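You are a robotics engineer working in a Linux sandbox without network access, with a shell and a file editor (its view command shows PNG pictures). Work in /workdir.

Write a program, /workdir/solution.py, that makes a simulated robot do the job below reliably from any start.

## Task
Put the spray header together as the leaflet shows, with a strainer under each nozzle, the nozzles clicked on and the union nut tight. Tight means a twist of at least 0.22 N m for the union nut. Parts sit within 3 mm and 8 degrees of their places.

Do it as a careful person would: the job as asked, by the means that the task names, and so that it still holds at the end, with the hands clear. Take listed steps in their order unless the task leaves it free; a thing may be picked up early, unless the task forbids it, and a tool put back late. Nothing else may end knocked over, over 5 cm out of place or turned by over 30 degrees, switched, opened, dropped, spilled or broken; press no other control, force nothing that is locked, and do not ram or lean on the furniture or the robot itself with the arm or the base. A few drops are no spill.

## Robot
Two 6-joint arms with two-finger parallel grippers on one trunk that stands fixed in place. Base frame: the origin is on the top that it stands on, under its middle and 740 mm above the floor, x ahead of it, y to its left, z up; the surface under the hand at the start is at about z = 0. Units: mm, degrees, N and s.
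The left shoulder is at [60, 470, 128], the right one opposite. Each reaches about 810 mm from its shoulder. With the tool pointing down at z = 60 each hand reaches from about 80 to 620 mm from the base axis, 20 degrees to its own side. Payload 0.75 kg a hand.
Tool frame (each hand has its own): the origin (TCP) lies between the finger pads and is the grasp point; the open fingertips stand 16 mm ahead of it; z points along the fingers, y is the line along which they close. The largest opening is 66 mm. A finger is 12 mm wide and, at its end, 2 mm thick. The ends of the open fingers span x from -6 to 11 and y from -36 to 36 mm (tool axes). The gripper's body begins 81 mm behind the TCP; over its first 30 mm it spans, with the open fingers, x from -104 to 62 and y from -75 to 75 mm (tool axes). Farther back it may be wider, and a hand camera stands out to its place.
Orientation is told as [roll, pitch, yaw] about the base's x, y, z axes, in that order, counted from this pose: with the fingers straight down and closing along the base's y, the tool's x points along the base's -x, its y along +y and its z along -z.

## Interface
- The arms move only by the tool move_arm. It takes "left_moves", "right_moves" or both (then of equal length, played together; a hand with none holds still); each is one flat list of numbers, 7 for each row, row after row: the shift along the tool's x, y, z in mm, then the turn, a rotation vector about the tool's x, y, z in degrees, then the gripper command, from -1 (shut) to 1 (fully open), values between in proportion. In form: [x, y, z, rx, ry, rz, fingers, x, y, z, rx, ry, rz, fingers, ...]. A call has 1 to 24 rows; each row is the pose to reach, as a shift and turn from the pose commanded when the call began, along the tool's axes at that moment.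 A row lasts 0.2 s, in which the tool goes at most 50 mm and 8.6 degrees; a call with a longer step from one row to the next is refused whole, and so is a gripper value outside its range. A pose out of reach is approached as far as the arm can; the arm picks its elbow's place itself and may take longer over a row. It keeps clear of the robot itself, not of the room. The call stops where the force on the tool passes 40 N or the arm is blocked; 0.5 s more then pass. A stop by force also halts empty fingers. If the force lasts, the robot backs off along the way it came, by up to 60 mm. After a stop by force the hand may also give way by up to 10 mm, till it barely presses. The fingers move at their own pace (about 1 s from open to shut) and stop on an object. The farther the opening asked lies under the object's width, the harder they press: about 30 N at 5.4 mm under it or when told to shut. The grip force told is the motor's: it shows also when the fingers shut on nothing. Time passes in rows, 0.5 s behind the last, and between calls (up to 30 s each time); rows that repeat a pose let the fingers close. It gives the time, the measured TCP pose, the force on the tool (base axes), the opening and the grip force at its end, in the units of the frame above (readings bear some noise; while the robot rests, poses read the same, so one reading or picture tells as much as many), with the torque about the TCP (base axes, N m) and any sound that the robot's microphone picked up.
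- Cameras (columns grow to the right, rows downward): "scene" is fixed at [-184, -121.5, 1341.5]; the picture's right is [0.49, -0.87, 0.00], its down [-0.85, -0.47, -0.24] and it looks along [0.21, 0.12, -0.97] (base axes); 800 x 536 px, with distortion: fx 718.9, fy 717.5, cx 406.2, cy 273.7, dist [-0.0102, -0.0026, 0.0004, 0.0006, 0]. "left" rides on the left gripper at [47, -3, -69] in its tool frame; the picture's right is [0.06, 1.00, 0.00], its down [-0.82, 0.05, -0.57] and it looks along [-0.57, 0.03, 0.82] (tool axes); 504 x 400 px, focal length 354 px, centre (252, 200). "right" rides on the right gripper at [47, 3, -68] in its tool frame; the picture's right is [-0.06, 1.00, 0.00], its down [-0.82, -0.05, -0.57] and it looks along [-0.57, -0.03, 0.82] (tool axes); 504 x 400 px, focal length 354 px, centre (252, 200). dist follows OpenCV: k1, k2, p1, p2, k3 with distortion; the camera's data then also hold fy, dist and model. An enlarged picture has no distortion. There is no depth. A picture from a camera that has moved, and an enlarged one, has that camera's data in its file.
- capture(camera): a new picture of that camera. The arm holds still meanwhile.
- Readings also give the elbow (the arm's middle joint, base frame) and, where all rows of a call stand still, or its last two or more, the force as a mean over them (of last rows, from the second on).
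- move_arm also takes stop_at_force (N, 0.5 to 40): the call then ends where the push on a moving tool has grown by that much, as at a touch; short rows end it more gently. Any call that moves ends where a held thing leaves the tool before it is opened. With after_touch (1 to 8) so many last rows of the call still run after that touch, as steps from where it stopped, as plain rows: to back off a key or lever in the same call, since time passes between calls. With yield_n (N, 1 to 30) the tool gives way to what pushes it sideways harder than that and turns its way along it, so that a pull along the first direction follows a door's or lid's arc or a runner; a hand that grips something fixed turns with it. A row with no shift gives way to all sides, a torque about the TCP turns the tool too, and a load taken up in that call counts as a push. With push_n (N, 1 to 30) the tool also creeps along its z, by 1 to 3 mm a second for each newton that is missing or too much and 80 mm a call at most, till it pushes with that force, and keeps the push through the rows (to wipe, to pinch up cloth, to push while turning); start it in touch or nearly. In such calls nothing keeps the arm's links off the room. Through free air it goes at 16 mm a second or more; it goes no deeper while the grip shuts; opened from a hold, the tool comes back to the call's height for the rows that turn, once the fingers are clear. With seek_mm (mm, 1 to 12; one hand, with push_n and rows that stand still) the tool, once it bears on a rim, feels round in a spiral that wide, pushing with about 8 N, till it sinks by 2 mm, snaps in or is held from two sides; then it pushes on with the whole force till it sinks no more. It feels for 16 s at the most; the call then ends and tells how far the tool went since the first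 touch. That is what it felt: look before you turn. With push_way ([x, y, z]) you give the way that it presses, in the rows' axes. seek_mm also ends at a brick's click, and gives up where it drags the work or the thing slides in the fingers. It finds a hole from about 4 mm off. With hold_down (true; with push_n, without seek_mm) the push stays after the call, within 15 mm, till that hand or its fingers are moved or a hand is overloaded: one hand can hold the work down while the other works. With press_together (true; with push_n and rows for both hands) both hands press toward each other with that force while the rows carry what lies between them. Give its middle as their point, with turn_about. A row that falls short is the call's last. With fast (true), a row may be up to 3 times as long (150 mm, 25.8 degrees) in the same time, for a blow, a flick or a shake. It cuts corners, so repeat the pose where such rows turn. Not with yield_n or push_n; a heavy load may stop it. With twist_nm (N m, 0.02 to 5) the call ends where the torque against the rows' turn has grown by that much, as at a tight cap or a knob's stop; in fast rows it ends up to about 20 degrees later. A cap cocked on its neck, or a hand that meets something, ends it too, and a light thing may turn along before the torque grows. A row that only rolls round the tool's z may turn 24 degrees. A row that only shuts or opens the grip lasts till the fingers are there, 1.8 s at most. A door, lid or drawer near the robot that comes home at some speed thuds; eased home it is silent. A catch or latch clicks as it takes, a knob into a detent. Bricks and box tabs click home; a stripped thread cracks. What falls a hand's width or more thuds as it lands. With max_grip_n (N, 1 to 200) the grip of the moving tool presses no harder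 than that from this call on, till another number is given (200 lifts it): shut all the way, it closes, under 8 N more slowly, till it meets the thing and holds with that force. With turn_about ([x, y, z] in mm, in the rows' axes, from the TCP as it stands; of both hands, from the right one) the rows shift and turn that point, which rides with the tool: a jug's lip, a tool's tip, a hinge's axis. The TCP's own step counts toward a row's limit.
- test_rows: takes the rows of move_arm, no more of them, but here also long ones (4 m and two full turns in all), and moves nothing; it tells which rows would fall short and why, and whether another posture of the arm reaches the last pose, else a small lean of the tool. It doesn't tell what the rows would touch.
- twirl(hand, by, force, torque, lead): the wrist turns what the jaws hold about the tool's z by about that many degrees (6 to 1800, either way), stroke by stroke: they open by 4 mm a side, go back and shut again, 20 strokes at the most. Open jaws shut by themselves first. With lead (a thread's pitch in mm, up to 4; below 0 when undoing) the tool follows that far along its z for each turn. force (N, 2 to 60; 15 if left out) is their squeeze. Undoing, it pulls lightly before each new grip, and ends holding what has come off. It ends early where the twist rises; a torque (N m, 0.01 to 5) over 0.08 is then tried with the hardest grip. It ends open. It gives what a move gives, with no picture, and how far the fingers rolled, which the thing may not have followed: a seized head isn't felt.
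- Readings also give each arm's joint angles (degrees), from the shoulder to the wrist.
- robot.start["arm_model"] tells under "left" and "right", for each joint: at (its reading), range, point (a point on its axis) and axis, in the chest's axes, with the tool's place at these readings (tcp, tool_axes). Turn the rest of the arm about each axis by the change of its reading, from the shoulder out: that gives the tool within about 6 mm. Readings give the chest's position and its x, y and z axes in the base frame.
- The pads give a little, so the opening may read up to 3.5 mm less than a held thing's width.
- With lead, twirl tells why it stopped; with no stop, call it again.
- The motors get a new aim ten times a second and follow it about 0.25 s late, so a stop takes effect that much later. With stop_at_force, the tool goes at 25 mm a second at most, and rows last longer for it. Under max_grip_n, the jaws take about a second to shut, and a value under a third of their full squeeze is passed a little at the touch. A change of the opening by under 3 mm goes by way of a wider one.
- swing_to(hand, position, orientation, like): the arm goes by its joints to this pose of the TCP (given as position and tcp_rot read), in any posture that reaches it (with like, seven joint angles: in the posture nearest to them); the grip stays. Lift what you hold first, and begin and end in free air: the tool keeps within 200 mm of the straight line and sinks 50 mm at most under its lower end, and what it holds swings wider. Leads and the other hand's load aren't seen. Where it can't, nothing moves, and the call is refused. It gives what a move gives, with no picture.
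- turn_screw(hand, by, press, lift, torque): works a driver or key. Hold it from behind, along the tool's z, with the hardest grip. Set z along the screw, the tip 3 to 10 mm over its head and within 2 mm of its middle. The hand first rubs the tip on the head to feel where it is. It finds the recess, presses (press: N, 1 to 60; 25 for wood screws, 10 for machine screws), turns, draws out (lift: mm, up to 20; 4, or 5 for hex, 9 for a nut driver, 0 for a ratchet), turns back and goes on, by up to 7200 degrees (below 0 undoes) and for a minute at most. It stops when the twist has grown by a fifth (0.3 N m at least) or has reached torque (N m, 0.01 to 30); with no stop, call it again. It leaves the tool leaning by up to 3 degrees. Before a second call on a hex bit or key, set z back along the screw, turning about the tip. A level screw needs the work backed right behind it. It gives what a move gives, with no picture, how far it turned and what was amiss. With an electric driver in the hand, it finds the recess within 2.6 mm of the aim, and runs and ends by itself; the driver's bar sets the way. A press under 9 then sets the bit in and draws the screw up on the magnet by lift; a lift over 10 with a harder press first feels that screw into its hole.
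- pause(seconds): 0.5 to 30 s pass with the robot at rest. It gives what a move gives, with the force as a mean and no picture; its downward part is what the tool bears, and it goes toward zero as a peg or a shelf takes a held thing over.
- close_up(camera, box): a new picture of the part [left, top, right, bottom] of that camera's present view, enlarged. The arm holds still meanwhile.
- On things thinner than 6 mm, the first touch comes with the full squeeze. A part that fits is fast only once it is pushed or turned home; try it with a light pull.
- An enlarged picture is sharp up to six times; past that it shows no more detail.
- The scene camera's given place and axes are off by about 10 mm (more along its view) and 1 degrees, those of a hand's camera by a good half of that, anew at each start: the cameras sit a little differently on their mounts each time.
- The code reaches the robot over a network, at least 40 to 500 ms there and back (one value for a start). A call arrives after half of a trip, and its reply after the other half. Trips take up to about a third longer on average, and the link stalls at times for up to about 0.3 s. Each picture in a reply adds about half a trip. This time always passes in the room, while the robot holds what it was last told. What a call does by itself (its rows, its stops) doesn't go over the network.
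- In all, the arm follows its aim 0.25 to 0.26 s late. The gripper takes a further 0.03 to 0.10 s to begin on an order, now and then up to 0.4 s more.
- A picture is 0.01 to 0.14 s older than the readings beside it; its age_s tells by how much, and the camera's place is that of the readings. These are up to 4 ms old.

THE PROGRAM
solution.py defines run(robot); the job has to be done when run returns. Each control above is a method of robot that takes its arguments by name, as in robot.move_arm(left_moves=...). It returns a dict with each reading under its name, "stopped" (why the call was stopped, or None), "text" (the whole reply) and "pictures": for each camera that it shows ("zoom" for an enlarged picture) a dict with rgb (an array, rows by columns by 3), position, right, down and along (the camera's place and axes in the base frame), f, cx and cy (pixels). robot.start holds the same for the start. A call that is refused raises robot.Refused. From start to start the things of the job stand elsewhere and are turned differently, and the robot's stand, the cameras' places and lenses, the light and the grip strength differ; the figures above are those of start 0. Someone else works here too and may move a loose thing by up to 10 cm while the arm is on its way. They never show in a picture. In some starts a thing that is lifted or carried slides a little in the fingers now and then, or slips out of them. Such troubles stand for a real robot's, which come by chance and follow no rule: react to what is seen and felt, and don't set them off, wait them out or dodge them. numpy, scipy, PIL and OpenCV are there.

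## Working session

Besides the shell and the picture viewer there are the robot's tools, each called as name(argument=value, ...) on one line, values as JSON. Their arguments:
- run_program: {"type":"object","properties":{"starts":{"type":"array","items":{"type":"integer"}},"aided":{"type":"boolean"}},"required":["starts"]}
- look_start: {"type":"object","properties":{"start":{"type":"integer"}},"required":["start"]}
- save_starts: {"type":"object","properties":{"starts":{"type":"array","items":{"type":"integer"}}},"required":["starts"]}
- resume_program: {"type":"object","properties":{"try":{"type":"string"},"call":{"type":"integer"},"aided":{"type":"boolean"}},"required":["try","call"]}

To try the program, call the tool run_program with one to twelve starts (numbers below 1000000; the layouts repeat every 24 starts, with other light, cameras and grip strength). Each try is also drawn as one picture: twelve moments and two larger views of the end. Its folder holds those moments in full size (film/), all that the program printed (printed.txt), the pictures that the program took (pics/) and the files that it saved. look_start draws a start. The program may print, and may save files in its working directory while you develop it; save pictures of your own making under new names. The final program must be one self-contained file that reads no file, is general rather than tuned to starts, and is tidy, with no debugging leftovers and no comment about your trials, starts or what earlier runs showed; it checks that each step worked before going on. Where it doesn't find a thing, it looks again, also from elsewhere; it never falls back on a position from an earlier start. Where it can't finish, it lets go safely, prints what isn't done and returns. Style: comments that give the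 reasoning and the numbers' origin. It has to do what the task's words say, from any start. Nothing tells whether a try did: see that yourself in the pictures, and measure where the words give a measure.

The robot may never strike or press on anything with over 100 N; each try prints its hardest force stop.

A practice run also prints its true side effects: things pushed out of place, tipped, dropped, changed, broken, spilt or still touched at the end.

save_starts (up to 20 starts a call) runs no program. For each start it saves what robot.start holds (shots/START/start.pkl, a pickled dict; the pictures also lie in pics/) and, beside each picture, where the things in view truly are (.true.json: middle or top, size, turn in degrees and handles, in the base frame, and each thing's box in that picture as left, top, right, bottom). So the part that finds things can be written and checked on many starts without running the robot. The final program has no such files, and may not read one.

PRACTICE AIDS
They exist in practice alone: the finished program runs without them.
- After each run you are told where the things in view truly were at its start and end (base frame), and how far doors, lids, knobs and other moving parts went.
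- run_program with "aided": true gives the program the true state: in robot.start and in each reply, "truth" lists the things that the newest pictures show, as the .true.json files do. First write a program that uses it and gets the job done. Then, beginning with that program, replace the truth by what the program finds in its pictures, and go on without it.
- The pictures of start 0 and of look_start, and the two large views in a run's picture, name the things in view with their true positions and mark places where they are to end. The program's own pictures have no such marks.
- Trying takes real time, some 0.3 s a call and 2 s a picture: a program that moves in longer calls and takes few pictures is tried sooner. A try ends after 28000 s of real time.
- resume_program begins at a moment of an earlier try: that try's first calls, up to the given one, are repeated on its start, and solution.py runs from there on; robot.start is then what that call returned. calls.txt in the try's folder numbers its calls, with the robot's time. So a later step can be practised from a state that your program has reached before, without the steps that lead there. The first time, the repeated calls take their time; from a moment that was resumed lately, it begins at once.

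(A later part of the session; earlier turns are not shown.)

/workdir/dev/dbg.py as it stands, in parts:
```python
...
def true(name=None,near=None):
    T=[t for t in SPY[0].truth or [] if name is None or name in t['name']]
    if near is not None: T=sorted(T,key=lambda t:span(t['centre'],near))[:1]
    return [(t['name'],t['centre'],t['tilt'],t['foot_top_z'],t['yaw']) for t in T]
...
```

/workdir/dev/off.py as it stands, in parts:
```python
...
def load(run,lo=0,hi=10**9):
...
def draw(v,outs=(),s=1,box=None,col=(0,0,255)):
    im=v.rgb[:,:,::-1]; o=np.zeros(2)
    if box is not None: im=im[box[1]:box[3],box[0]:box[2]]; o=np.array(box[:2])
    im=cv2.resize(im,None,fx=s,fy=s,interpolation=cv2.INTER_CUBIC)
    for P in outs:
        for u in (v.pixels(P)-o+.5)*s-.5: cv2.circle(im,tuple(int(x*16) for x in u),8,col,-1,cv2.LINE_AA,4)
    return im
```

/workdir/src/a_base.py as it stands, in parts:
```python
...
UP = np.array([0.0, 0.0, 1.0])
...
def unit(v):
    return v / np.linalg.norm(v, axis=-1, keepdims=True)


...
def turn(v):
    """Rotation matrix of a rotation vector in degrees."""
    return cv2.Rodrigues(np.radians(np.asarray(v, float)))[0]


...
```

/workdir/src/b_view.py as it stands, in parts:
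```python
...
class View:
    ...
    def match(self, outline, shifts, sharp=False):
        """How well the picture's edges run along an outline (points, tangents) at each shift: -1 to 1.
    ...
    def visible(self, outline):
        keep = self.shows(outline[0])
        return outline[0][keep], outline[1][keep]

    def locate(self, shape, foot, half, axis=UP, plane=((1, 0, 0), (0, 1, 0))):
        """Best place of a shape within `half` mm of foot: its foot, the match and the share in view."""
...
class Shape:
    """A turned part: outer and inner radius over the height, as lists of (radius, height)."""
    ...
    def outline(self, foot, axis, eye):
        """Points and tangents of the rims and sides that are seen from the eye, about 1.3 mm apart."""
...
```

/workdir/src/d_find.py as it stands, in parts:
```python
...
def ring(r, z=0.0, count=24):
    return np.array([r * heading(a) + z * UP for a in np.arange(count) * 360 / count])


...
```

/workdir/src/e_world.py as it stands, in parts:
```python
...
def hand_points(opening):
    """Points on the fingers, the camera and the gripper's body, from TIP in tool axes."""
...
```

```bash
cd /workdir; cat src/e_world.py; cat mk.py; cat dev/dbg.py; cat dev/off.py; cat dev/p7.py
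```

```text
class Part:
    """One part: where its foot is and which way its axis points; seat is its mouth once it is fitted."""

    def __init__(self, kind, foot, axis=UP):
        self.kind, self.foot, self.axis, self.seat = kind, foot, axis, None


def hand_points(opening):
    """Points on the fingers, the camera and the gripper's body, from TIP in tool axes."""
    points = [(x, side * y, -h) for h in (0, 6, 13, 22, 32, 45, 60, 78) for side in (-1, 1)
              for x in (-5 - 0.35 * h, 0, 5 + 0.15 * h) for y in (opening / 2, min(opening / 2 + 1.5 + 0.58 * h, 75))]
    points += [(x, y, -66) for x in (28, 48, 68) for y in (-24, 0, 24)]
    points += [(x, y, -h) for h in (97, 127) for x in np.linspace(-107, 59, 9) for y in np.linspace(-75, 75, 8)]
    return np.array(points, float)


class Bench:
    """What is known of the table: the header's place, the parts, and the room that is left among them."""

    def __init__(self, arms, header):
        self.arms, self.header, self.parts = arms, header, []
        self.back = 430.0       # the leaflet's foot

    def posts(self, but=None):
        """Everything on the table as upright cylinders: x, y, radius, top."""
        bars = [(a, b, 0) for a in np.linspace(-130, 130, 21) for b in (-42, 42)]
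        posts = [(*p[:2], 18, 24) for p in bars @ turn([0, 0, self.header[2]]).T + at(self.header, 0)]
        posts += [(*p[:2], 10, 36) for p in mouths(self.header)[:8]]
        posts += [(*self.header[:2], 33, 28), (*self.header[:2], 16, 40), (0, 0, 50, 70), (0, 0, 18, 2000)]
        posts += [post for arm in self.arms for post in ((*arm.shoulder[:2], 105, 25), (*arm.shoulder[:2], 55, 170))]
        for part in self.parts:
            shape = part.kind.shape
            if part is not but:
                for p in np.linspace(part.foot, part.foot + shape.height * part.axis, 3):
                    posts.append((*p[:2], shape.radius, p[2] + shape.radius * span(part.axis, UP)))
        return np.array(posts)

    def room(self, pose, opening, posts):
        """The least distance in mm between the hand in this pose and anything else."""
        p = pose[:3] + hand_points(opening) @ axes(pose[3:]).T
        aside = np.hypot(p[:, None, 0] - posts[:, 0], p[:, None, 1] - posts[:, 1]) - posts[:, 2]
        leaflet = 0.9 * (self.back + 0.42 * p[:, 2] - p[:, 0])       # it leans back by 24 degrees
        return min(np.maximum(aside, p[:, None, 2] - posts[:, 3]).min(), leaflet.min())

    def on_header(self, p, margin=0.0):
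        a, b, _ = abs(flat(p - at(self.header, 0)) @ turn([0, 0, self.header[2]]))
        return (a < 140 + margin and abs(b - 42) < 15 + margin) or (a < 25 + margin and b < 42)

    def vote(self, views, kind):
        """The places where the views show parts of a kind, surest first. Every view that covers a place has a say."""
        z, places = kind.rest, []
        for foot, sure in sorted((hit for view in views for hit in standing(view, kind, z)), key=lambda hit: -hit[1]):
            if sure > 0.55 and foot[0] < 425 and not self.on_header(foot) and all(span(foot, p) > 2 * kind.shape.radius - 3 for p, _ in places):
                votes = sorted(examine(view, kind, foot, 3)[1] for view in views
                               if view.shows(foot + ring(kind.shape.radius, kind.shape.height)).all()
                               and span(foot, view.eye) < view.eye[2])
                places.append((foot, np.mean(votes[-3:] + [sure])))
        return sorted(places, key=lambda place: -place[1])

    def survey(self):
        views = []
        for arm, other in (self.arms[::-1], self.arms):
            withdraw(other)
            for x, y, pitch, yaw in SURVEY:
                arm.move(aim(arm, np.array([x, y * arm.side, 0]), 330, [0, pitch, yaw * arm.side]))
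                views.append(arm.look())
        self.list_parts(views)

    def list_parts(self, views):
        for kind in (NUT, BLUE, RED, TAIL, RESTRICTOR, WASHER, STRAINER):
            free = [(foot, sure) for foot, sure in self.vote(views, kind)
                    if sure > 0.55 and all(span(foot, part.foot) > part.kind.shape.radius for part in self.parts)]
            note(kind.name, [(int(f[0]), int(f[1]), round(float(s), 2)) for f, s in free])
            self.parts += [Part(kind, foot) for foot, _ in free[:kind.count]]
        self.back = max(part.foot[0] + part.kind.shape.radius + 15 for part in self.parts)
# usage: mk.py experiment.py [run call]  -> builds solution.py for practice
import sys,glob,pickle,base64
s=''.join(open(f).read() for f in sorted(glob.glob('src/*.py')))+open('dev/dbg.py').read()+open(sys.argv[1]).read()
if len(sys.argv)>2:
    S=pickle.load(open(f'runs/{sys.argv[2]}/states.pkl','rb'))
    if len(sys.argv)==3: print(list(S)); sys.exit()
    s+='\nSTATE=%r\n'%base64.b64encode(S[int(sys.argv[3])])
open('solution.py','w').write(s); compile(s,'solution.py','exec')

import pickle,base64,zlib,traceback
np.set_printoptions(precision=2,suppress=True,linewidth=200)
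SPY=[]
def note(*a): print('[%d %.0f]'%(SPY[0].n,SPY[0].t) if SPY else '',*[round(float(x),2) if isinstance(x,(float,np.floating)) else x for x in a],flush=True)
def true(name=None,near=None):
    T=[t for t in SPY[0].truth or [] if name is None or name in t['name']]
    if near is not None: T=sorted(T,key=lambda t:span(t['centre'],near))[:1]
    return [(t['name'],t['centre'],t['tilt'],t['foot_top_z'],t['yaw']) for t in T]
class Spy:
    def __init__(s,robot,state=None):
        s.r=robot; s.start=state['start'] if state else robot.start; [p.setdefault('rgb',np.zeros((2,2,3),np.uint8)) for p in s.start['pictures'].values()]; s.Refused=robot.Refused; s.log=[('start',{},s.slim(s.start))]; s.n=state['n'] if state else 0; s.truth=robot.start.get('truth'); s.t=0; SPY.append(s); s.arms=[]; s.bench=None; s.states={}
    def slim(s,o):
        d={a:b for a,b in o.items() if a not in('pictures',)}
        d['pictures']={c:{a:(b if a!='rgb' else cv2.imencode('.png',b)[1]) for a,b in p.items()} for c,p in o.get('pictures',{}).items()}
        if d['pictures']: d['cal']={a.hand:(a.errors.copy(),a.width) for a in getattr(s,'arms',[])}
        d['n']=s.__dict__.get('n',0)
        return d
    def __getattr__(s,name):
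        if name=='arms': return []
        def f(**k):
            o=getattr(s.r,name)(**k); s.n+=1; d=s.slim(o)
            if name=='move_arm': d['pictures']={}
            s.log.append((name,k,d)); s.truth=o.get('truth',s.truth); s.t=o.get('time',s.t)
            return o
        return f
    def mark(s,b):
        st={k:v for k,v in s.start.items() if k not in('pictures','truth')}; st['pictures']={c:{a:x for a,x in p.items() if a!='rgb'} for c,p in s.start['pictures'].items()}
        s.states[s.n]=zlib.compress(pickle.dumps(dict(n=s.n,start=st,arms=[(a.errors,a.pull,a.opening,a.q) for a in s.arms],header=b.header,back=b.back,parts=[(KINDS.index(p.kind),{k:v for k,v in p.__dict__.items() if k!='kind'}) for p in b.parts])))
    def save(s): pickle.dump(s.log,open('log.pkl','wb')); pickle.dump(s.states,open('states.pkl','wb'))
def begin(robot,cls=None):
    cls=cls or Bench
    state=pickle.loads(zlib.decompress(base64.b64decode(STATE))) if 'STATE' in globals() else None
    r=Spy(robot,state)
    if state:
        for p in r.start['pictures'].values(): p['rgb']=np.zeros((2,2,3),np.uint8)
    arms=r.arms=[Arm(r,h) for h in('left','right')]
    if state:
        o=robot.pause(seconds=0.5); r.n+=1
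        for a,x in zip(arms,state['arms']): a.errors,a.pull,a.opening,a.q=x; a.take(o)
        b=cls(arms,state['header']); b.back=state['back']
        for k,d in state['parts']: p=Part(KINDS[k],None); p.__dict__.update(d); b.parts.append(p)
    else:
        for a in arms: withdraw(a)
        b=cls(arms,calibrate(arms)); b.survey(); r.mark(b)
    return r,b
import sys,glob,pickle,os; sys.path[:0]=['/workdir']
from tools_montage import montage
exec(''.join(open(f).read() for f in sorted(glob.glob('/workdir/src/*.py'))))
np.set_printoptions(precision=2,suppress=True,linewidth=200)
def note(*a): print(*a)
class R_:
    class Refused(Exception): pass
def load(run,lo=0,hi=10**9):
    L=pickle.load(open(f'/workdir/runs/{run}/log.pkl','rb')); r=R_(); r.start=L[0][2]
    arms={h:Arm(r,h) for h in('left','right')}; V=[]
    cal=[o['cal'] for _,_,o in L if o.get('cal')][-1]
    for h,a in arms.items(): a.errors=cal[h][0]
    for n,(nm,k,o) in enumerate(L):
        for h,a in arms.items():
            if h+'_position' in o and (n+3>=lo and n<=hi): a.take(o)
        if nm in('capture','close_up') and k['camera']!='scene' and lo<=n<=hi:
            p=dict(list(o['pictures'].values())[0]); p['rgb']=cv2.imdecode(p['rgb'],1); a=arms[k['camera']]; a.width=o['cal'][a.hand][1]
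            v=View(a,p); v.n=n; v.truth=o.get('truth'); V.append(v)
    return arms,V,L
def draw(v,outs=(),s=1,box=None,col=(0,0,255)):
    im=v.rgb[:,:,::-1]; o=np.zeros(2)
    if box is not None: im=im[box[1]:box[3],box[0]:box[2]]; o=np.array(box[:2])
    im=cv2.resize(im,None,fx=s,fy=s,interpolation=cv2.INTER_CUBIC)
    for P in outs:
        for u in (v.pixels(P)-o+.5)*s-.5: cv2.circle(im,tuple(int(x*16) for x in u),8,col,-1,cv2.LINE_AA,4)
    return im
def best_yaw(b,arm,p,opening,part,pref=0):
    posts=b.posts(part); mid=arm.bearing(p)
    c=[(min(b.room(np.r_[p,0,0,y],opening,posts),10)-abs(y-pref)/90,y) for y in np.arange(-240,241,15) if abs(y-mid)<160]
    note('yaw',max(c)); return max(c)[1]
def pick(b,arm,part):
    k=part.kind; op=min(k.width+16,66)
    yaw=best_yaw(b,arm,part.foot+k.grip*UP,op,part)
    hover=np.r_[part.foot+(k.shape.height+55)*UP,0,0,yaw]
    arm.move(aim_up(arm,arm.pose()),np.r_[hover[:2],130,hover[3:]],hover,opening=op)
    v=arm.look(); foot,sure=examine(v,k,part.foot,8); note('pick',k.name,foot,sure,foot-part.foot); part.foot=foot
    g=np.r_[foot+k.grip*UP,0,0,yaw]
    arm.descend(g)
    before=arm.pose(); arm.jaws(0); p=arm.pose(); note('grip',arm.width,p[:3]-g[:3],p-before,arm.force)
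    R=axes(p[3:]); held=(foot-p[:3])@R; ax=UP@R; held[1]=0
    arm.move(np.r_[p[:2],118,p[3:]]); note('lifted',arm.width)
    return held,ax
def see_held(v,k,held,ax):
    foot,m,share=v.locate(k.shape,v.tip+v.tool@held,3,v.tool@ax,v.tool.T[:2])
    note('held',(foot-v.tip)@v.tool,held,m,share); return (foot-v.tip)@v.tool
def first(b,k): return [p for p in b.parts if p.kind is k and p.seat is None][0]
def nutz(arm,m):
    v=arm.look(); d=unit(np.cross(UP,m-v.eye)); f,mt,sh=v.locate(NUT.shape,at(m,41),5,plane=(d,UP)); note('nut',f-at(m,0),mt,sh); return v
def place(b,arm,part,held,ax,mouth,rim,zs,yaw,lim=11):
    k=part.kind; m=mouths(b.header)[mouth]
    R=axes([0,0,yaw]); hover=np.r_[at(m,rim+38)-R@held-R[:,0]*(k.shape.radius+2),0,0,yaw]
    arm.move(np.r_[hover[:2],115,hover[3:]],hover)
    v=arm.look(); see_held(v,k,held,ax)
    q,mt,sh=v.locate(PORT,m,4); note('target',q-m,mt,sh)
    g=np.r_[at(q,0)-R@held,0,0,yaw]
    arm.descend(g+[0,0,rim+1,0,0,0]); note('over',arm.pose()[:3]-g[:3])
    for z in zs:
        s=arm.sink(g+[0,0,z,0,0,0]); e=arm.pose()[:3]-g[:3]; t=arm.reply['text']; note(z,e,arm.force,s,t[t.index('1.0]]')+5:][:90],true(k.name.split()[-1],m))
        if arm.force[2]>lim: break
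    arm.look(); arm.jaws(k.width+10); arm.move(hover); arm.look(); note(true(k.name.split()[-1],m),true('strainer',m),true('header'))
def run(robot):
    r,b=begin(robot); L,R=b.arms; arm=L
    try:
        p=arm.pose(); arm.move(np.r_[p[:2],130,p[3:]])
        M=mouths(b.header); k=int(np.argmin(M[:,1])); note(M[k])
        p=first(b,STRAINER); h,ax=pick(b,L,p)
        L.move(np.r_[230,200,130,0,0,0],np.r_[240,-20,120,0,0,-30]); L.look([190,80,316,210]); c=L.pose()[:3]+[0,0,-4]
        R.move(np.r_[200,-200,200,0,0,60]); A=axes([0,-45,60]); R.move(np.r_[c-A@(np.array([47,0,-69])+160*np.array([-.33,0,.94])-TIP),0,-45,60]); v=R.look(); u=v.pixels(c); R.look([int(u[0]-42),int(u[1]-42),int(u[0]+42),int(u[1]+42)]); note('side',L.pose(),h); R.move(np.r_[200,-200,200,0,0,60]); withdraw(R)
        place(b,L,p,h,ax,k,36,(32,29,26,23,20,17,14),-30); withdraw(L); r.mark(b)
        p=[p for p in b.parts if p.kind is RED and p.foot[0]>100][0]; h,ax=pick(b,R,p); place(b,R,p,h,ax,k,48,(44,40,37,34,31,28,25,22,19,16,13,10,7,4),60,33)
    except Exception: traceback.print_exc()
    finally: r.save()
```

```bash
cd /workdir; ls runs/026_start0/pics/*.png; cat tools_montage.py; tail -15 runs/026_start0/calls.txt | cut -c1-150; cat > dev/s1.py <<'E'
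exec(open('/workdir/dev/off.py').read())
arms,V,L=load('026_start0')
for v in V: print(v.n,v.arm.hand,v.rgb.shape,v.f,v.tip,v.width)
ims=[cv2.resize(v.rgb[:,:,::-1],(504,400)) for v in V[:8]]
cv2.imwrite('tmp/m.png',np.vstack([np.hstack(ims[:4]),np.hstack(ims[4:8])]))
E
rm -f tmp/m.png; python3 dev/s1.py
```

```text
runs/026_start0/pics/218_left.png
runs/026_start0/pics/230_zoom.png
runs/026_start0/pics/233_right.png
runs/026_start0/pics/234_zoom.png
runs/026_start0/pics/239_left.png
runs/026_start0/pics/246_left.png
runs/026_start0/pics/249_left.png
runs/026_start0/pics/252_right.png
runs/026_start0/pics/263_right.png
runs/026_start0/pics/285_right.png
runs/026_start0/pics/288_right.png
import cv2, numpy as np, sys
def montage(files, out, cols, scale=1.0, labels=None):
    ims=[]
    for i,f in enumerate(files):
        im=cv2.imread(f) if isinstance(f,str) else f
        im=cv2.resize(im,None,fx=scale,fy=scale,interpolation=cv2.INTER_AREA if scale<1 else cv2.INTER_CUBIC)
        if labels: cv2.putText(im,str(labels[i]),(5,18),0,0.6,(0,255,255),2)
        ims.append(im)
    h=max(i.shape[0] for i in ims); w=max(i.shape[1] for i in ims)
    rows=(len(ims)+cols-1)//cols
    M=np.zeros((rows*h,cols*w,3),np.uint8)
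    for k,im in enumerate(ims):
        M[k//cols*h:k//cols*h+im.shape[0],k%cols*w:k%cols*w+im.shape[1]]=im
    cv2.imwrite(out,M)
if __name__=='__main__':
    import os
    montage(sys.argv[4:],sys.argv[1],int(sys.argv[2]),float(sys.argv[3]),[os.path.basename(f)[:-4] for f in sys.argv[4:]])
235 380.6 s move_arm
236 381.9 s move_arm
237 383.0 s move_arm
238 384.2 s move_arm
239 385.4 s move_arm
240 386.6 s move_arm
241 387.7 s move_arm
242 388.9 s move_arm
243 390.1 s move_arm
244 391.2 s move_arm
245 392.6 s move_arm
246 392.7 s capture
247 393.7 s move_arm
248 395.3 s move_arm
249 395.4 s capture
3 left (400, 504, 3) 353.8 [ 63.17 300.83  84.09] 27.8
14 left (400, 504, 3) 1088.5 [237.92 -20.68 114.69] 10.3
17 right (400, 504, 3) 353.8 [212.49 -64.07 152.78] 59.6
18 right (400, 504, 3) 1684.5 [212.37 -63.95 152.71] 59.6
22 left (400, 504, 3) 353.8 [211.57 -70.67  81.52] 10.3
29 left (400, 504, 3) 353.8 [208.9  -67.33  51.45] 10.3
32 left (400, 504, 3) 353.8 [213.32 -68.46  86.79] 21.4
35 right (400, 504, 3) 353.8 [ 227.04 -140.94   87.24] 43.5
45 right (400, 504, 3) 353.8 [215.85 -48.78  97.95] 26.3
66 right (400, 504, 3) 353.8 [208.84 -62.26  24.72] 25.3
69 right (400, 504, 3) 353.8 [216.71 -49.75 107.38] 38.1
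```

View /workdir/tmp/m.png

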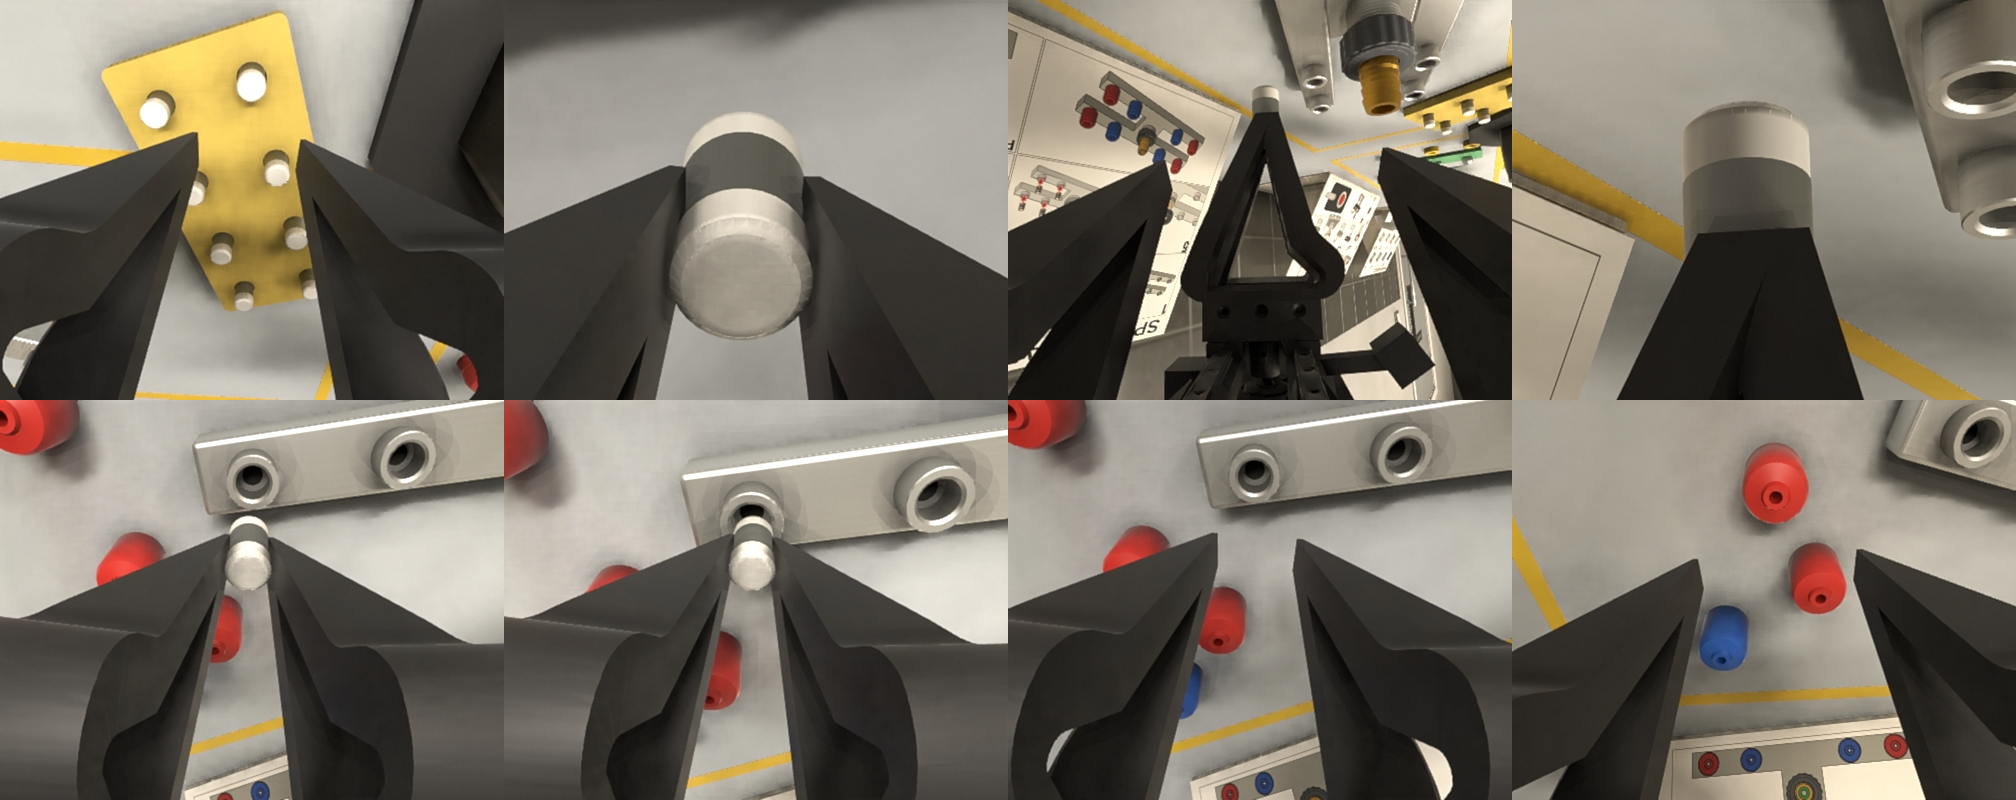

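```bash
cd /workdir; cat > dev/s2.py <<'E'
exec(open('/workdir/dev/off.py').read())
arms,V,L=load('026_start0')
v=V[1]; s=V[3]
ims=[]
def circ(v,foot,ax,r,z):
    a=np.linspace(0,2*np.pi,60); u=unit(np.cross(ax,[0,1,0])); w=np.cross(ax,u)
    return foot+z*ax+r*(np.cos(a)[:,None]*u+np.sin(a)[:,None]*w)
held=np.array([0.22,0,13.72]); foot=v.tip+v.tool@held; ax=-v.tool[:,2]
ims.append(draw(v,[circ(v,foot,ax,r,z) for r,z in((6,0),(6,5),(6,19),(6,24))],2,(100,60,400,380)))
foot2=s.eye+(foot-s.eye)
ims.append(draw(s,[circ(v,foot,ax,r,z) for r,z in((6,0),(6,5),(6,13.7))],2,(100,20,400,340)))
ims.append(draw(v,[],2,(100,60,400,380)))
cv2.imwrite('tmp/m.png',np.hstack(ims))
print(v.tool.T@(v.eye-v.tip), s.eye-foot)
E
rm -f tmp/m.png; python3 dev/s2.py
```

```text
[ 46.29  -1.55 -88.49] [ -74.64 -127.58   76.76]
```

View /workdir/tmp/m.png

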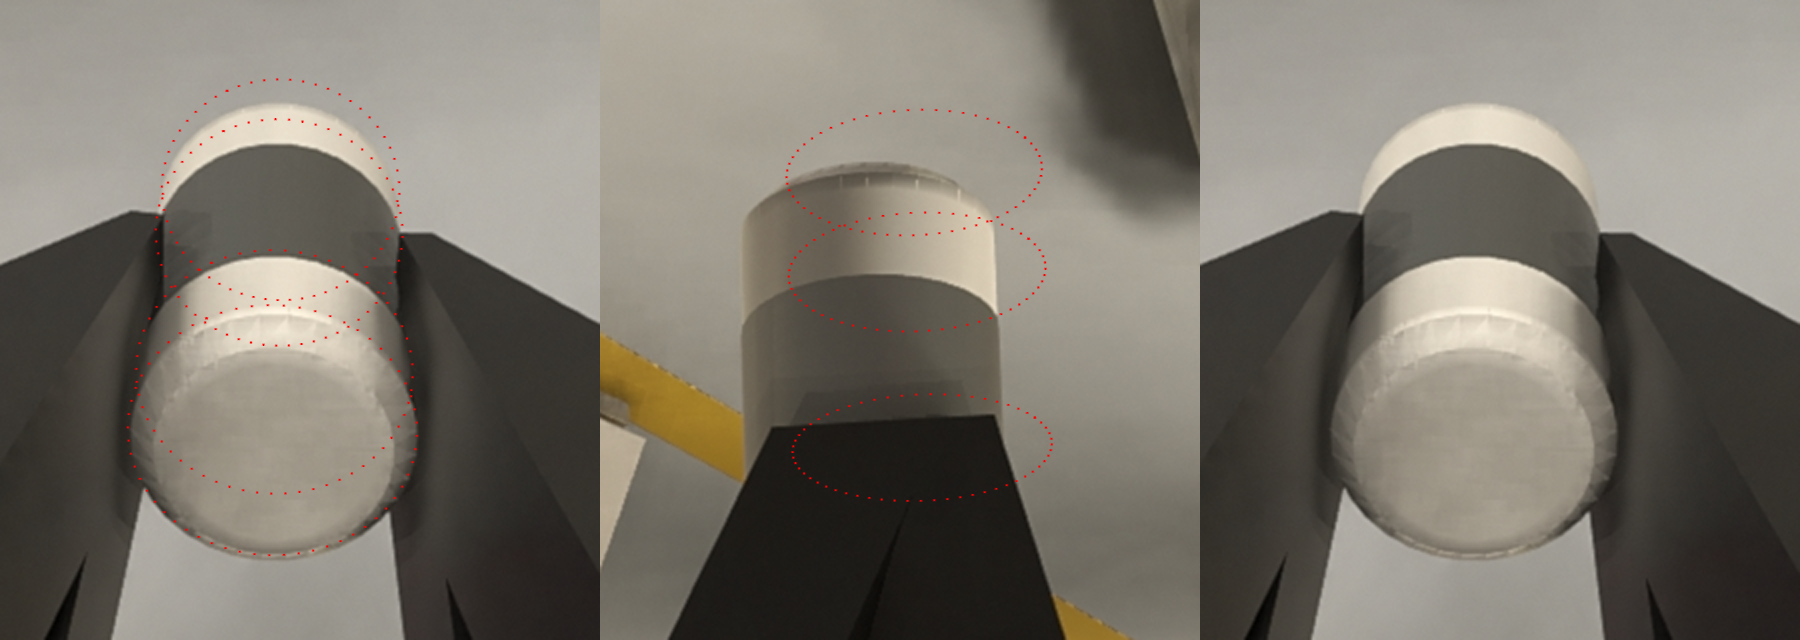

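```bash
cd /workdir; cat > dev/s3.py <<'E'
exec(open('/workdir/dev/off.py').read())
arms,V,L=load('026_start0')
v=V[1]; s=V[2]
P=v.tip+hand_points(10)@v.tool.T
a=draw(s,[P],2); b=draw(s,[np.array([v.eye])+ring(1)],2,col=(0,255,0))
cv2.imwrite('tmp/m.png',np.hstack([a,b]))
E
rm -f tmp/m.png; python3 dev/s3.py; ls runs/026_start0/film
```

```text
00_303s.png
01_303s.png
02_320s.png
03_320s.png
04_338s.png
05_338s.png
06_357s.png
07_357s.png
08_376s.png
09_376s.png
10_395s.png
11_395s.png
```

View /workdir/tmp/m.png

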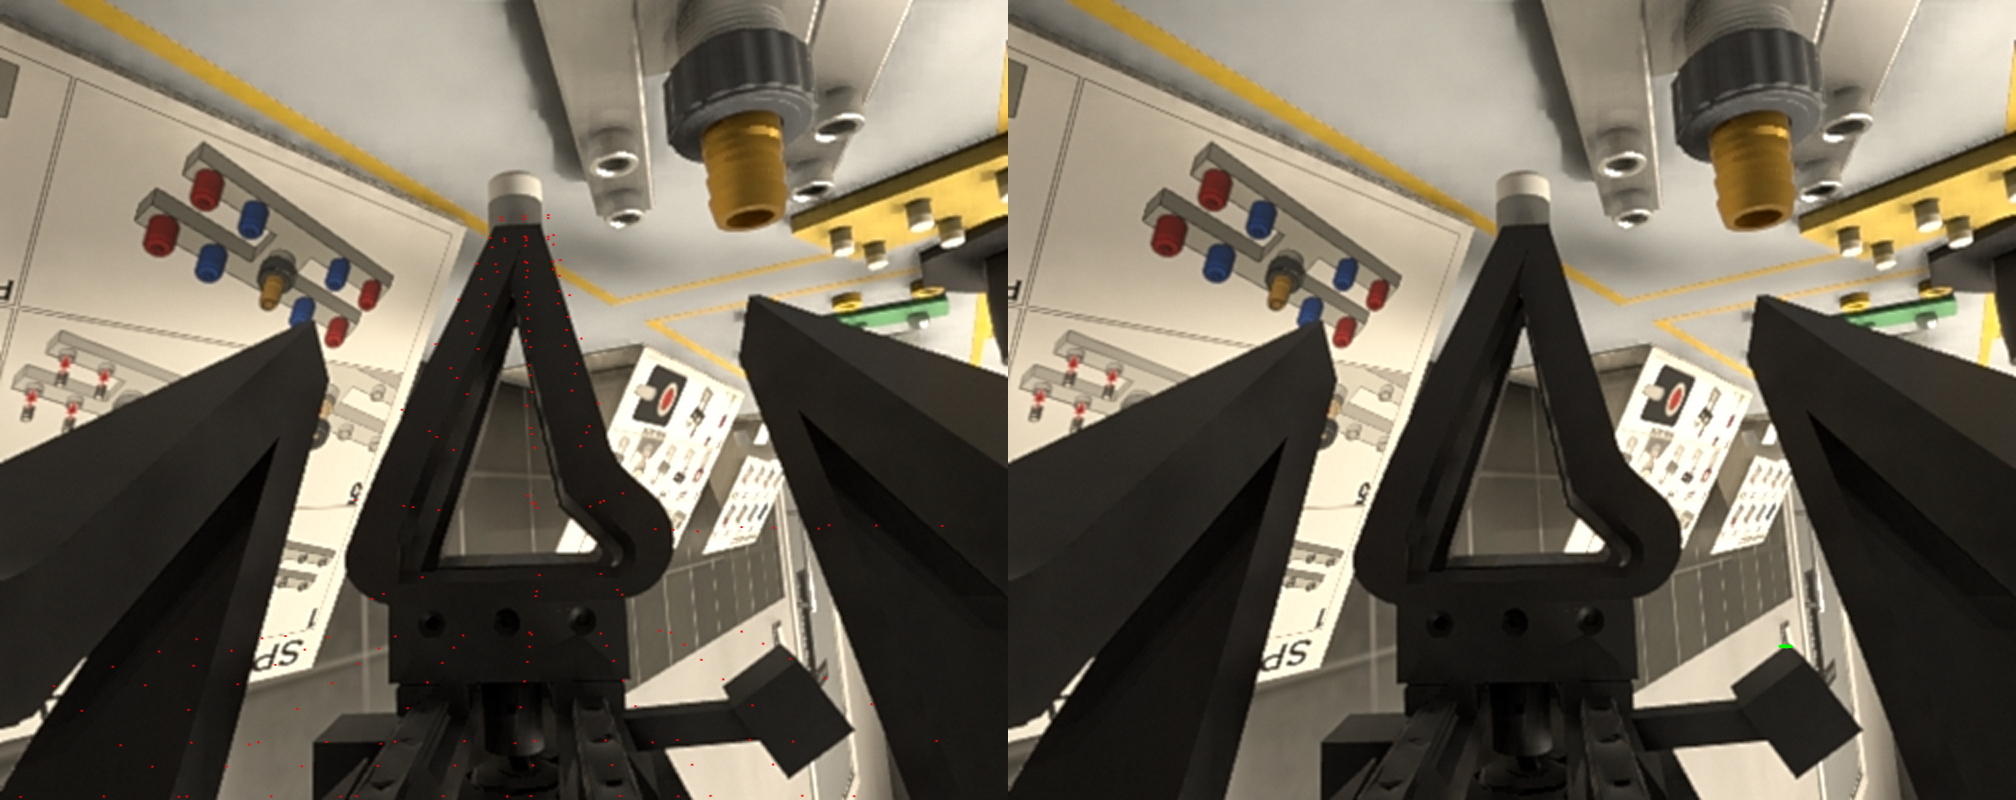

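View /workdir/runs/026_start0/film.png

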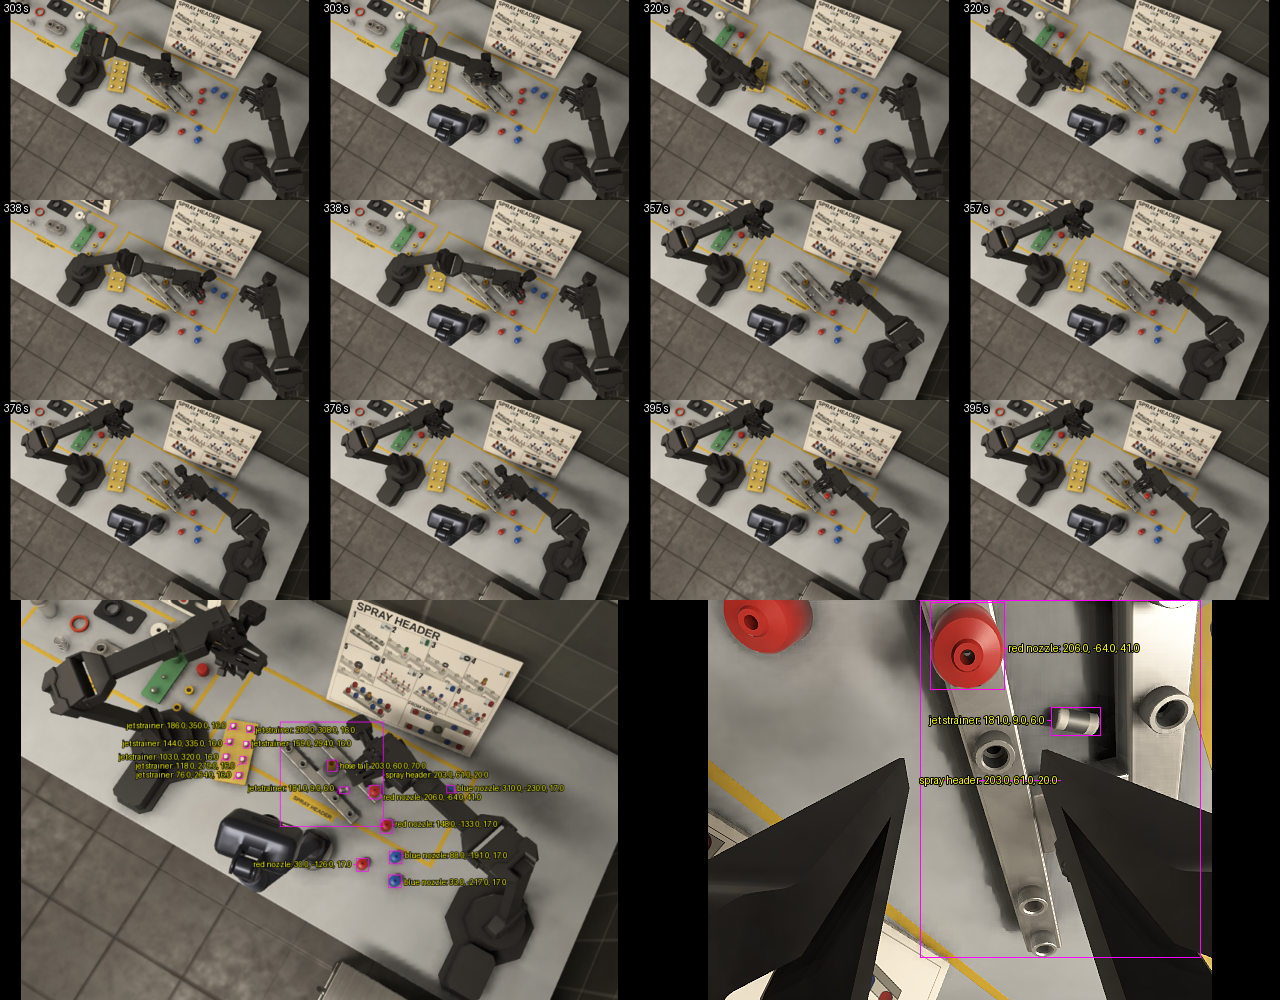

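```bash
cd /workdir; cat > dev/s4.py <<'E'
exec(open('/workdir/dev/off.py').read())
from scipy.optimize import minimize
arms,V,L=load('026_start0')
v=V[1]; s=V[3]
def shape(c1,b1,b2,c2,r2): return Shape([(6-c1,0),(6,c1),(6,b1),(6,b2),(6,24-c2),(r2,24)])
def pose(x): return v.tip+v.tool@x[:3], v.tool@turn([x[4],x[3],0])@[0,0,-1]
def cost(x,show=False):
    sh=shape(1,*x[5:9]); f,a=pose(x); o=v.visible(sh.outline(f,a,v.eye))
    return -v.match(o,np.zeros((1,3)),True)[0]
best=None
rng=np.random.default_rng(0)
for t in range(12):
    x0=np.array([-.3,-.1,13.7,0,0,6,18,1,5])+rng.normal(size=9)*[.3,.1,.7,1,.3,.3,.3,.1,.1]
    r=minimize(cost,x0,method='Nelder-Mead',options=dict(maxfev=700,initial_simplex=x0+np.vstack([np.zeros(9),np.diag([.3,.2,1,2,1,.5,.5,.3,.2])])))
    print(round(r.fun,4),r.x)
    if best is None or r.fun<best.fun: best=r
x=best.x; sh=shape(1,*x[5:9]); f,a=pose(x)
i1=draw(v,[v.visible(sh.outline(f,a,v.eye))[0]],2,(100,60,400,380))
d=unit(np.cross(UP,f-s.eye)); f2,m,_=s.locate(Shape([(5,0),(6,1),(6,x[5]),(6,12)],rims=[(5,0),(6,1),(6,x[5])]),f,4,a,(d,UP)); print(f2-f,m)
i2=draw(s,[sh.outline(f2,a,s.eye)[0]],2,(100,20,400,340))
cv2.imwrite('tmp/m.png',np.hstack([i1,i2]))
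E
rm -f tmp/m.png; time python3 dev/s4.py
```

```text
-0.2723 [-0.23 -0.09 12.44 -1.44  0.45  6.13 18.53  0.8   5.11]
-0.2905 [-0.69 -0.06 13.62 -0.06  0.46  5.69 17.64  1.02  5.  ]
-0.2839 [-0.31  0.07 13.14  0.75 -0.06  5.86 17.44  1.44  5.29]
-0.2736 [-0.42 -0.03 12.89 -1.33  0.3   6.04 18.49  0.72  5.2 ]
-0.2233 [-0.39  0.07 14.17  1.38 -0.21  6.44 17.83  1.16  5.11]
-0.2562 [-0.31  0.05 13.51  0.81 -0.05  6.2  17.8   1.12  5.41]
-0.2829 [-0.73  0.05 14.01  0.35  0.04  5.79 17.64  0.95  5.07]
-0.3002 [-0.36 -0.11 12.87  0.17  0.72  5.66 17.42  1.36  5.17]
-0.0853 [ 0.27  0.02 15.46 -1.56 -0.04  5.8  17.97  1.07  5.05]
-0.274 [-0.45 -0.06 12.86 -1.46  0.42  5.97 18.44  0.71  5.18]
-0.2883 [-0.44 -0.06 13.31  0.08  0.47  5.99 17.73  1.02  4.99]
-0.2841 [-0.61 -0.05 13.69  0.13  0.39  5.91 17.81  0.95  5.03]
[ 1.46 -0.86  1.2 ] 0.8007165789604187
real	0m10.210s
user	0m8.560s
sys	0m0.512s
```

View /workdir/tmp/m.png

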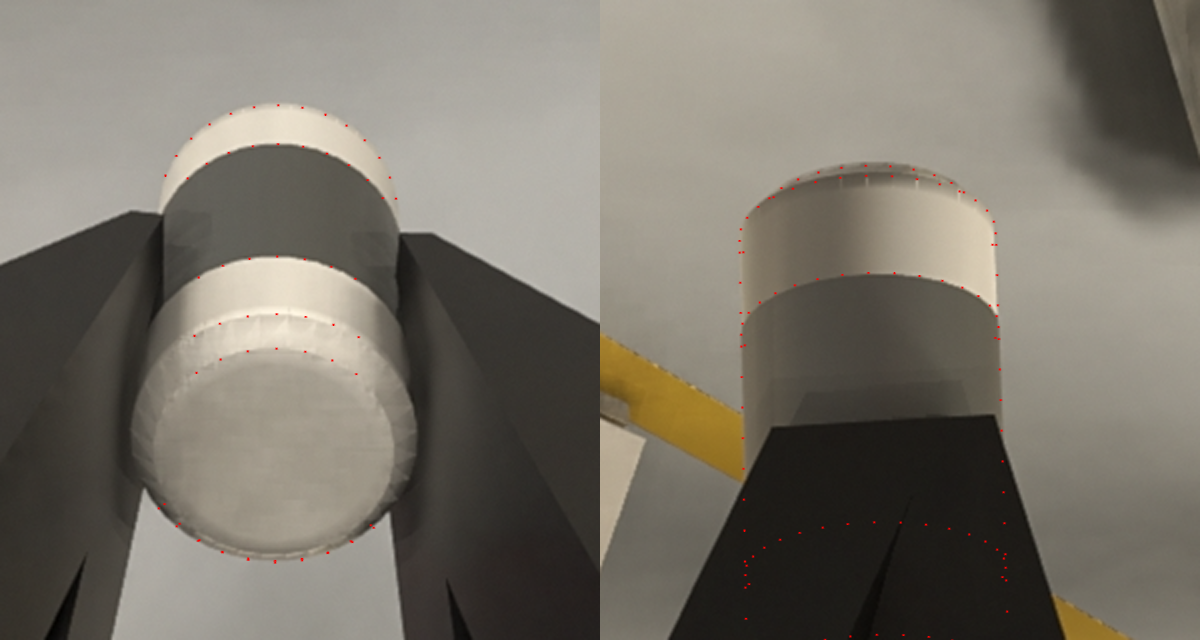

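```bash
cd /workdir; cat dev/p5.py; cat dev/f3.py; ls shots | head -40 | tr '\n' ' '; ls shots/0 shots/0/pics; python3 - <<'E'
exec(open('/workdir/dev/off.py').read())
arms,V,L=load('026_start0')
for a in arms.values(): print(a.hand,a.limits.tolist(),a.zero,a.spindles.round(2).tolist())
import json
T=json.load(open(glob.glob('shots/0/**/*scene.true.json',recursive=True)[0]))
print(type(T)); T=T if isinstance(T,list) else list(T.values())[0]
print([t['name'] for t in T]); print(T[0])
print(L[5][2]['text'])
E
```

```text
def best_yaw(b,arm,p,opening,part,pref=0):
    posts=b.posts(part); mid=arm.bearing(p)
    c=[(min(b.room(np.r_[p,0,0,y],opening,posts),10)-abs(y-pref)/90,y) for y in np.arange(-240,241,15) if abs(y-mid)<160]
    note('yaw',max(c)); return max(c)[1]
def pick(b,arm,part):
    k=part.kind; op=min(k.width+16,66)
    yaw=best_yaw(b,arm,part.foot+k.grip*UP,op,part)
    hover=np.r_[part.foot+(k.shape.height+55)*UP,0,0,yaw]
    arm.move(aim_up(arm,arm.pose()),np.r_[hover[:2],130,hover[3:]],hover,opening=op)
    v=arm.look(); foot,sure=examine(v,k,part.foot,8); note('pick',k.name,foot,sure,foot-part.foot); part.foot=foot
    g=np.r_[foot+k.grip*UP,0,0,yaw]
    arm.descend(g)
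    before=arm.pose(); arm.jaws(0); p=arm.pose(); note('grip',arm.width,p[:3]-g[:3],p-before,arm.force)
    R=axes(p[3:]); held=(foot-p[:3])@R; ax=UP@R; held[1]=0
    arm.move(np.r_[p[:2],118,p[3:]]); note('lifted',arm.width)
    return held,ax
def see_held(v,k,held,ax):
    foot,m,share=v.locate(k.shape,v.tip+v.tool@held,3,v.tool@ax,v.tool.T[:2])
    note('held',(foot-v.tip)@v.tool,held,m,share); return (foot-v.tip)@v.tool
def first(b,k): return [p for p in b.parts if p.kind is k and p.seat is None][0]
def nutz(arm,m):
    v=arm.look(); d=unit(np.cross(UP,m-v.eye)); f,mt,sh=v.locate(NUT.shape,at(m,41),5,plane=(d,UP)); note('nut',f-at(m,0),mt,sh); return v
def roll(r,arm,deg,op,rate=24,dz=0,**o):
    n=int(np.ceil(abs(deg)/rate)); rows=[[0,0,dz*(i+1)/n,0,0,deg*(i+1)/n,op/33-1] for i in range(n)]
    y=arm.pose()[5]; arm.take(r.move_arm(**{arm.hand+'_moves':np.ravel(rows).tolist()},**o)); rep=arm.reply
    note('roll',deg,'went',y-arm.pose()[5],arm.pose()[:5],'M',rep[arm.hand+'_moment'],arm.force,arm.width,rep['stopped'],rep.get('sound',''),true('header')[0][-1] if true('header') else ''); return rep['stopped']
def run(robot):
    r,b=begin(robot); L,R=b.arms; arm=L
    try:
        p=arm.pose(); m=p[:3]-axes(p[3:])@[3.5,-.5,0]
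        roll(r,arm,-60,58)
        for i in range(6):
            arm.jaws(0)
            s=roll(r,arm,150,0,dz=.8,twist_nm=0.15) or roll(r,arm,150,0,dz=.8,twist_nm=0.15)
            if s: break
            arm.jaws(58); roll(r,arm,-150,58); roll(r,arm,-150,58)
        note(arm.reply['text'][-300:])
        arm.jaws(58); roll(r,arm,-60,58); arm.jaws(0); r.mark(b)
        for i in range(24): roll(r,arm,5,0)
        note([k for k in arm.reply if not k.startswith(('left','right'))])
    except Exception: traceback.print_exc()
    finally: r.save()
exec(open('/workdir/dev/off.py').read())
import time
for run in('015_start4','015_start7','015_start21'):
    arms,V,L=load(run); T=L[0][2]['truth']; t0=time.time()
    h=[x for x in map(spot_header,V[:3]) if x][0][0]
    b=Bench(list(arms.values()),h); b.list_parts(V[-8:]); print(b.back,time.time()-t0)
0 1 10 11 12 13 14 15 16 17 18 19 2 20 21 22 23 3 4 5 6 7 8 9 shots/0:
pics
start.pkl

shots/0/pics:
000_left.json
000_left.png
000_left.true.json
000_right.json
000_right.png
000_right.true.json
000_scene.json
000_scene.png
000_scene.true.json
left [[-175.0, 175.0], [-104.0, 70.0], [2.0, 178.0], [-175.0, 175.0], [-105.0, 126.0], [-175.0, 175.0]] [ 36.6  -10.55  91.88  -0.06  99.39  36.48] [[0.0, 0.0, -1.0], [0.6, 0.8, 0.0], [0.6, 0.8, 0.0], [-0.79, 0.59, -0.15], [0.6, 0.8, 0.0], [0.01, -0.01, 1.0]]
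right [[-175.0, 175.0], [-104.0, 70.0], [2.0, 178.0], [-175.0, 175.0], [-105.0, 126.0], [-175.0, 175.0]] [ 63.22  35.02  40.13   0.12 105.84  63.  ] [[0.0, 0.0, 1.0], [-0.89, 0.45, 0.0], [-0.89, 0.45, 0.0], [0.44, 0.86, 0.26], [-0.89, 0.45, 0.0], [-0.01, -0.01, -1.0]]
<class 'dict'>Traceback (most recent call last):
  File "<stdin>", line 7, in <module>
TypeError: 'float' object is not iterable
```

```bash
cd /workdir; python3 - <<'E'
import pickle,json,glob
T=json.load(open('shots/0/pics/000_scene.true.json'))
print(T.keys())
for k,v in T.items():
    if isinstance(v,list) and v and isinstance(v[0],dict): print([t['name'] for t in v]); print(v[0]); print([t for t in v if 'leaf' in t['name'] or 'tray' in t['name']])
L=pickle.load(open('runs/026_start0/log.pkl','rb')); print(L[5][2]['text']); print([k for k in L[5][2]])
print(len(L[0][2].get('truth',[])))
E
cat dev/geo.py | head -30
```

```text
dict_keys(['time_s', 'things'])
['spray header', 'jet strainer', 'jet strainer', 'jet strainer', 'jet strainer', 'jet strainer', 'jet strainer', 'jet strainer', 'jet strainer', 'flow restrictor', 'sealing washer', 'hose tail', 'red nozzle', 'blue nozzle', 'blue nozzle', 'red nozzle']
{'name': 'spray header', 'centre': [203.0, 62.0, 20.0], 'size': [280.0, 114.0, 40.0], 'yaw': -108.0, 'tilt': 0, 'foot_top_z': [0.0, 40.0], 'box': [346, 163, 485, 303]}
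[]
time: 312.8
left_position: [69.6, 303.4, 58.0]
left_tcp_rot: [0.9, -1.0, -2.5]
left_wrist_force: [-0.7, -2.0, 2.8]
left_moment: [0.21, -0.08, -0.03]
left_gripper_width: 27.8
left_finger_force: 0.1
left_joint angles: [88.0, -26.5, 0.0, 149.9, -1.3, 57.4, 86.1]
left_elbow: [57.1, 549.6, 420.9]
right_position: [242.8, -327.0, 231.9]
right_tcp_rot: [3.5, 1.6, -0.8]
right_wrist_force: [1.1, 1.5, -0.5]
right_moment: [0.07, -0.04, -0.03]
right_gripper_width: 59.6
right_finger_force: 0.2
right_joint angles: [34.7, -24.6, 0.0, 113.5, 3.8, 90.4, 35.5]
right_elbow: [3.4, -511.6, 425.2]
left joints allow a turn about the tool's z of: [260.0, -90.0]
chest position: [-0.1, 0.0, 128.1]
chest axes: [[1.0, 0.0, 0.0], [0.0, 1.0, 0.0], [0.0, 0.0, 1.0]]
['stopped', 'text', 'time', 'left_position', 'left_tcp_rot', 'left_wrist_force', 'left_moment', 'left_gripper_width', 'left_finger_force', 'left_joint angles', 'left_elbow', 'right_position', 'right_tcp_rot', 'right_wrist_force', 'right_moment', 'right_gripper_width', 'right_finger_force', 'right_joint angles', 'right_elbow', "left joints allow a turn about the tool's z of", 'chest position', 'chest axes', 'truth', 'pictures', 'n']
0
import sys; sys.path[:0]=['dev','.']
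from fit2 import *
from tools_montage import montage
X={'left':np.r_[0,0.08,-0.05,1.18,-0.69,2.23,3.06,2.9,-4.54,-0.19,-0.35,-0.65,np.zeros(37)],'right':np.r_[1.04,0.18,0.13,-3.48,-0.1,1.06,7.19,-2.94,-6.46,-0.02,-0.11,0.1,np.zeros(37)]}
run='runs/006_start0'; L=pickle.load(open(run+'/log.pkl','rb')); S=L[0][2]
zs=sorted(glob.glob(run+'/pics/*zoom.png')); calls=[n for n,l in enumerate(L) if l[0]=='close_up']
P={}
for f,n in list(zip(zs,calls))[1:]:
    h=L[n][1]['camera']; rd=L[n-2][2]; p=load(f); K=Kin(S['arm_model'][h],np.array([0,0,128.]))
    q=K.ik(np.array(rd[h+'_position']),rpy(rd[h+'_tcp_rot']),np.array(rd[h+'_joint angles'])[IDX])
    cp,cR,_,_=campose(dict(q=q,K=K,tau=0,sg=0,cp=p['position'],cR=camR(p)),X[h])
    p.update(position=cp,right=cR[:,0],down=cR[:,1],along=cR[:,2]); P[f[-12:-9]]=p
def ray(p,u,z):
    d=p['along']+p['right']*(u[0]-p['cx'])/p['f']+p['down']*(u[1]-p['cy'])/p['f']
    return p['position']+d*(z-p['position'][2])/d[2]
def side(key,u,z,rmax,z0,z1,s=14):
    """the picture laid on the vertical plane through the axis, square to the view"""
    p=P[key]; c=ray(p,u,z); d=c-p['position']; d[2]=0; d/=np.linalg.norm(d); e=np.array([d[1],-d[0],0])
    return c,d,e
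def overlay(key,u,z,rings,k=2):
    p=P[key]; c=ray(p,u,z); im=cv2.resize(p['rgb'][:,:,::-1],None,fx=k,fy=k,interpolation=cv2.INTER_CUBIC)
    im=(255*(im/255.)**0.75).astype('u1')
    t=np.radians(np.arange(0,360,6))
    for r,zz in rings:
        uv=(proj(p,np.c_[c[0]+r*np.cos(t),c[1]+r*np.sin(t),np.full_like(t,zz)])+.0)*k
        for a in uv: cv2.circle(im,(int(round(a[0]*8)),int(round(a[1]*8))),8,(0,255,255),-1,cv2.LINE_AA,3)
    print(key,c)
    a=(np.array(u)*k).astype(int); x0=int(np.clip(a[0]-300,0,504*k-600)); y0=int(np.clip(a[1]-420,0,400*k-640))
    return im[y0:y0+640,x0:x0+600]
if __name__=='__main__':
```

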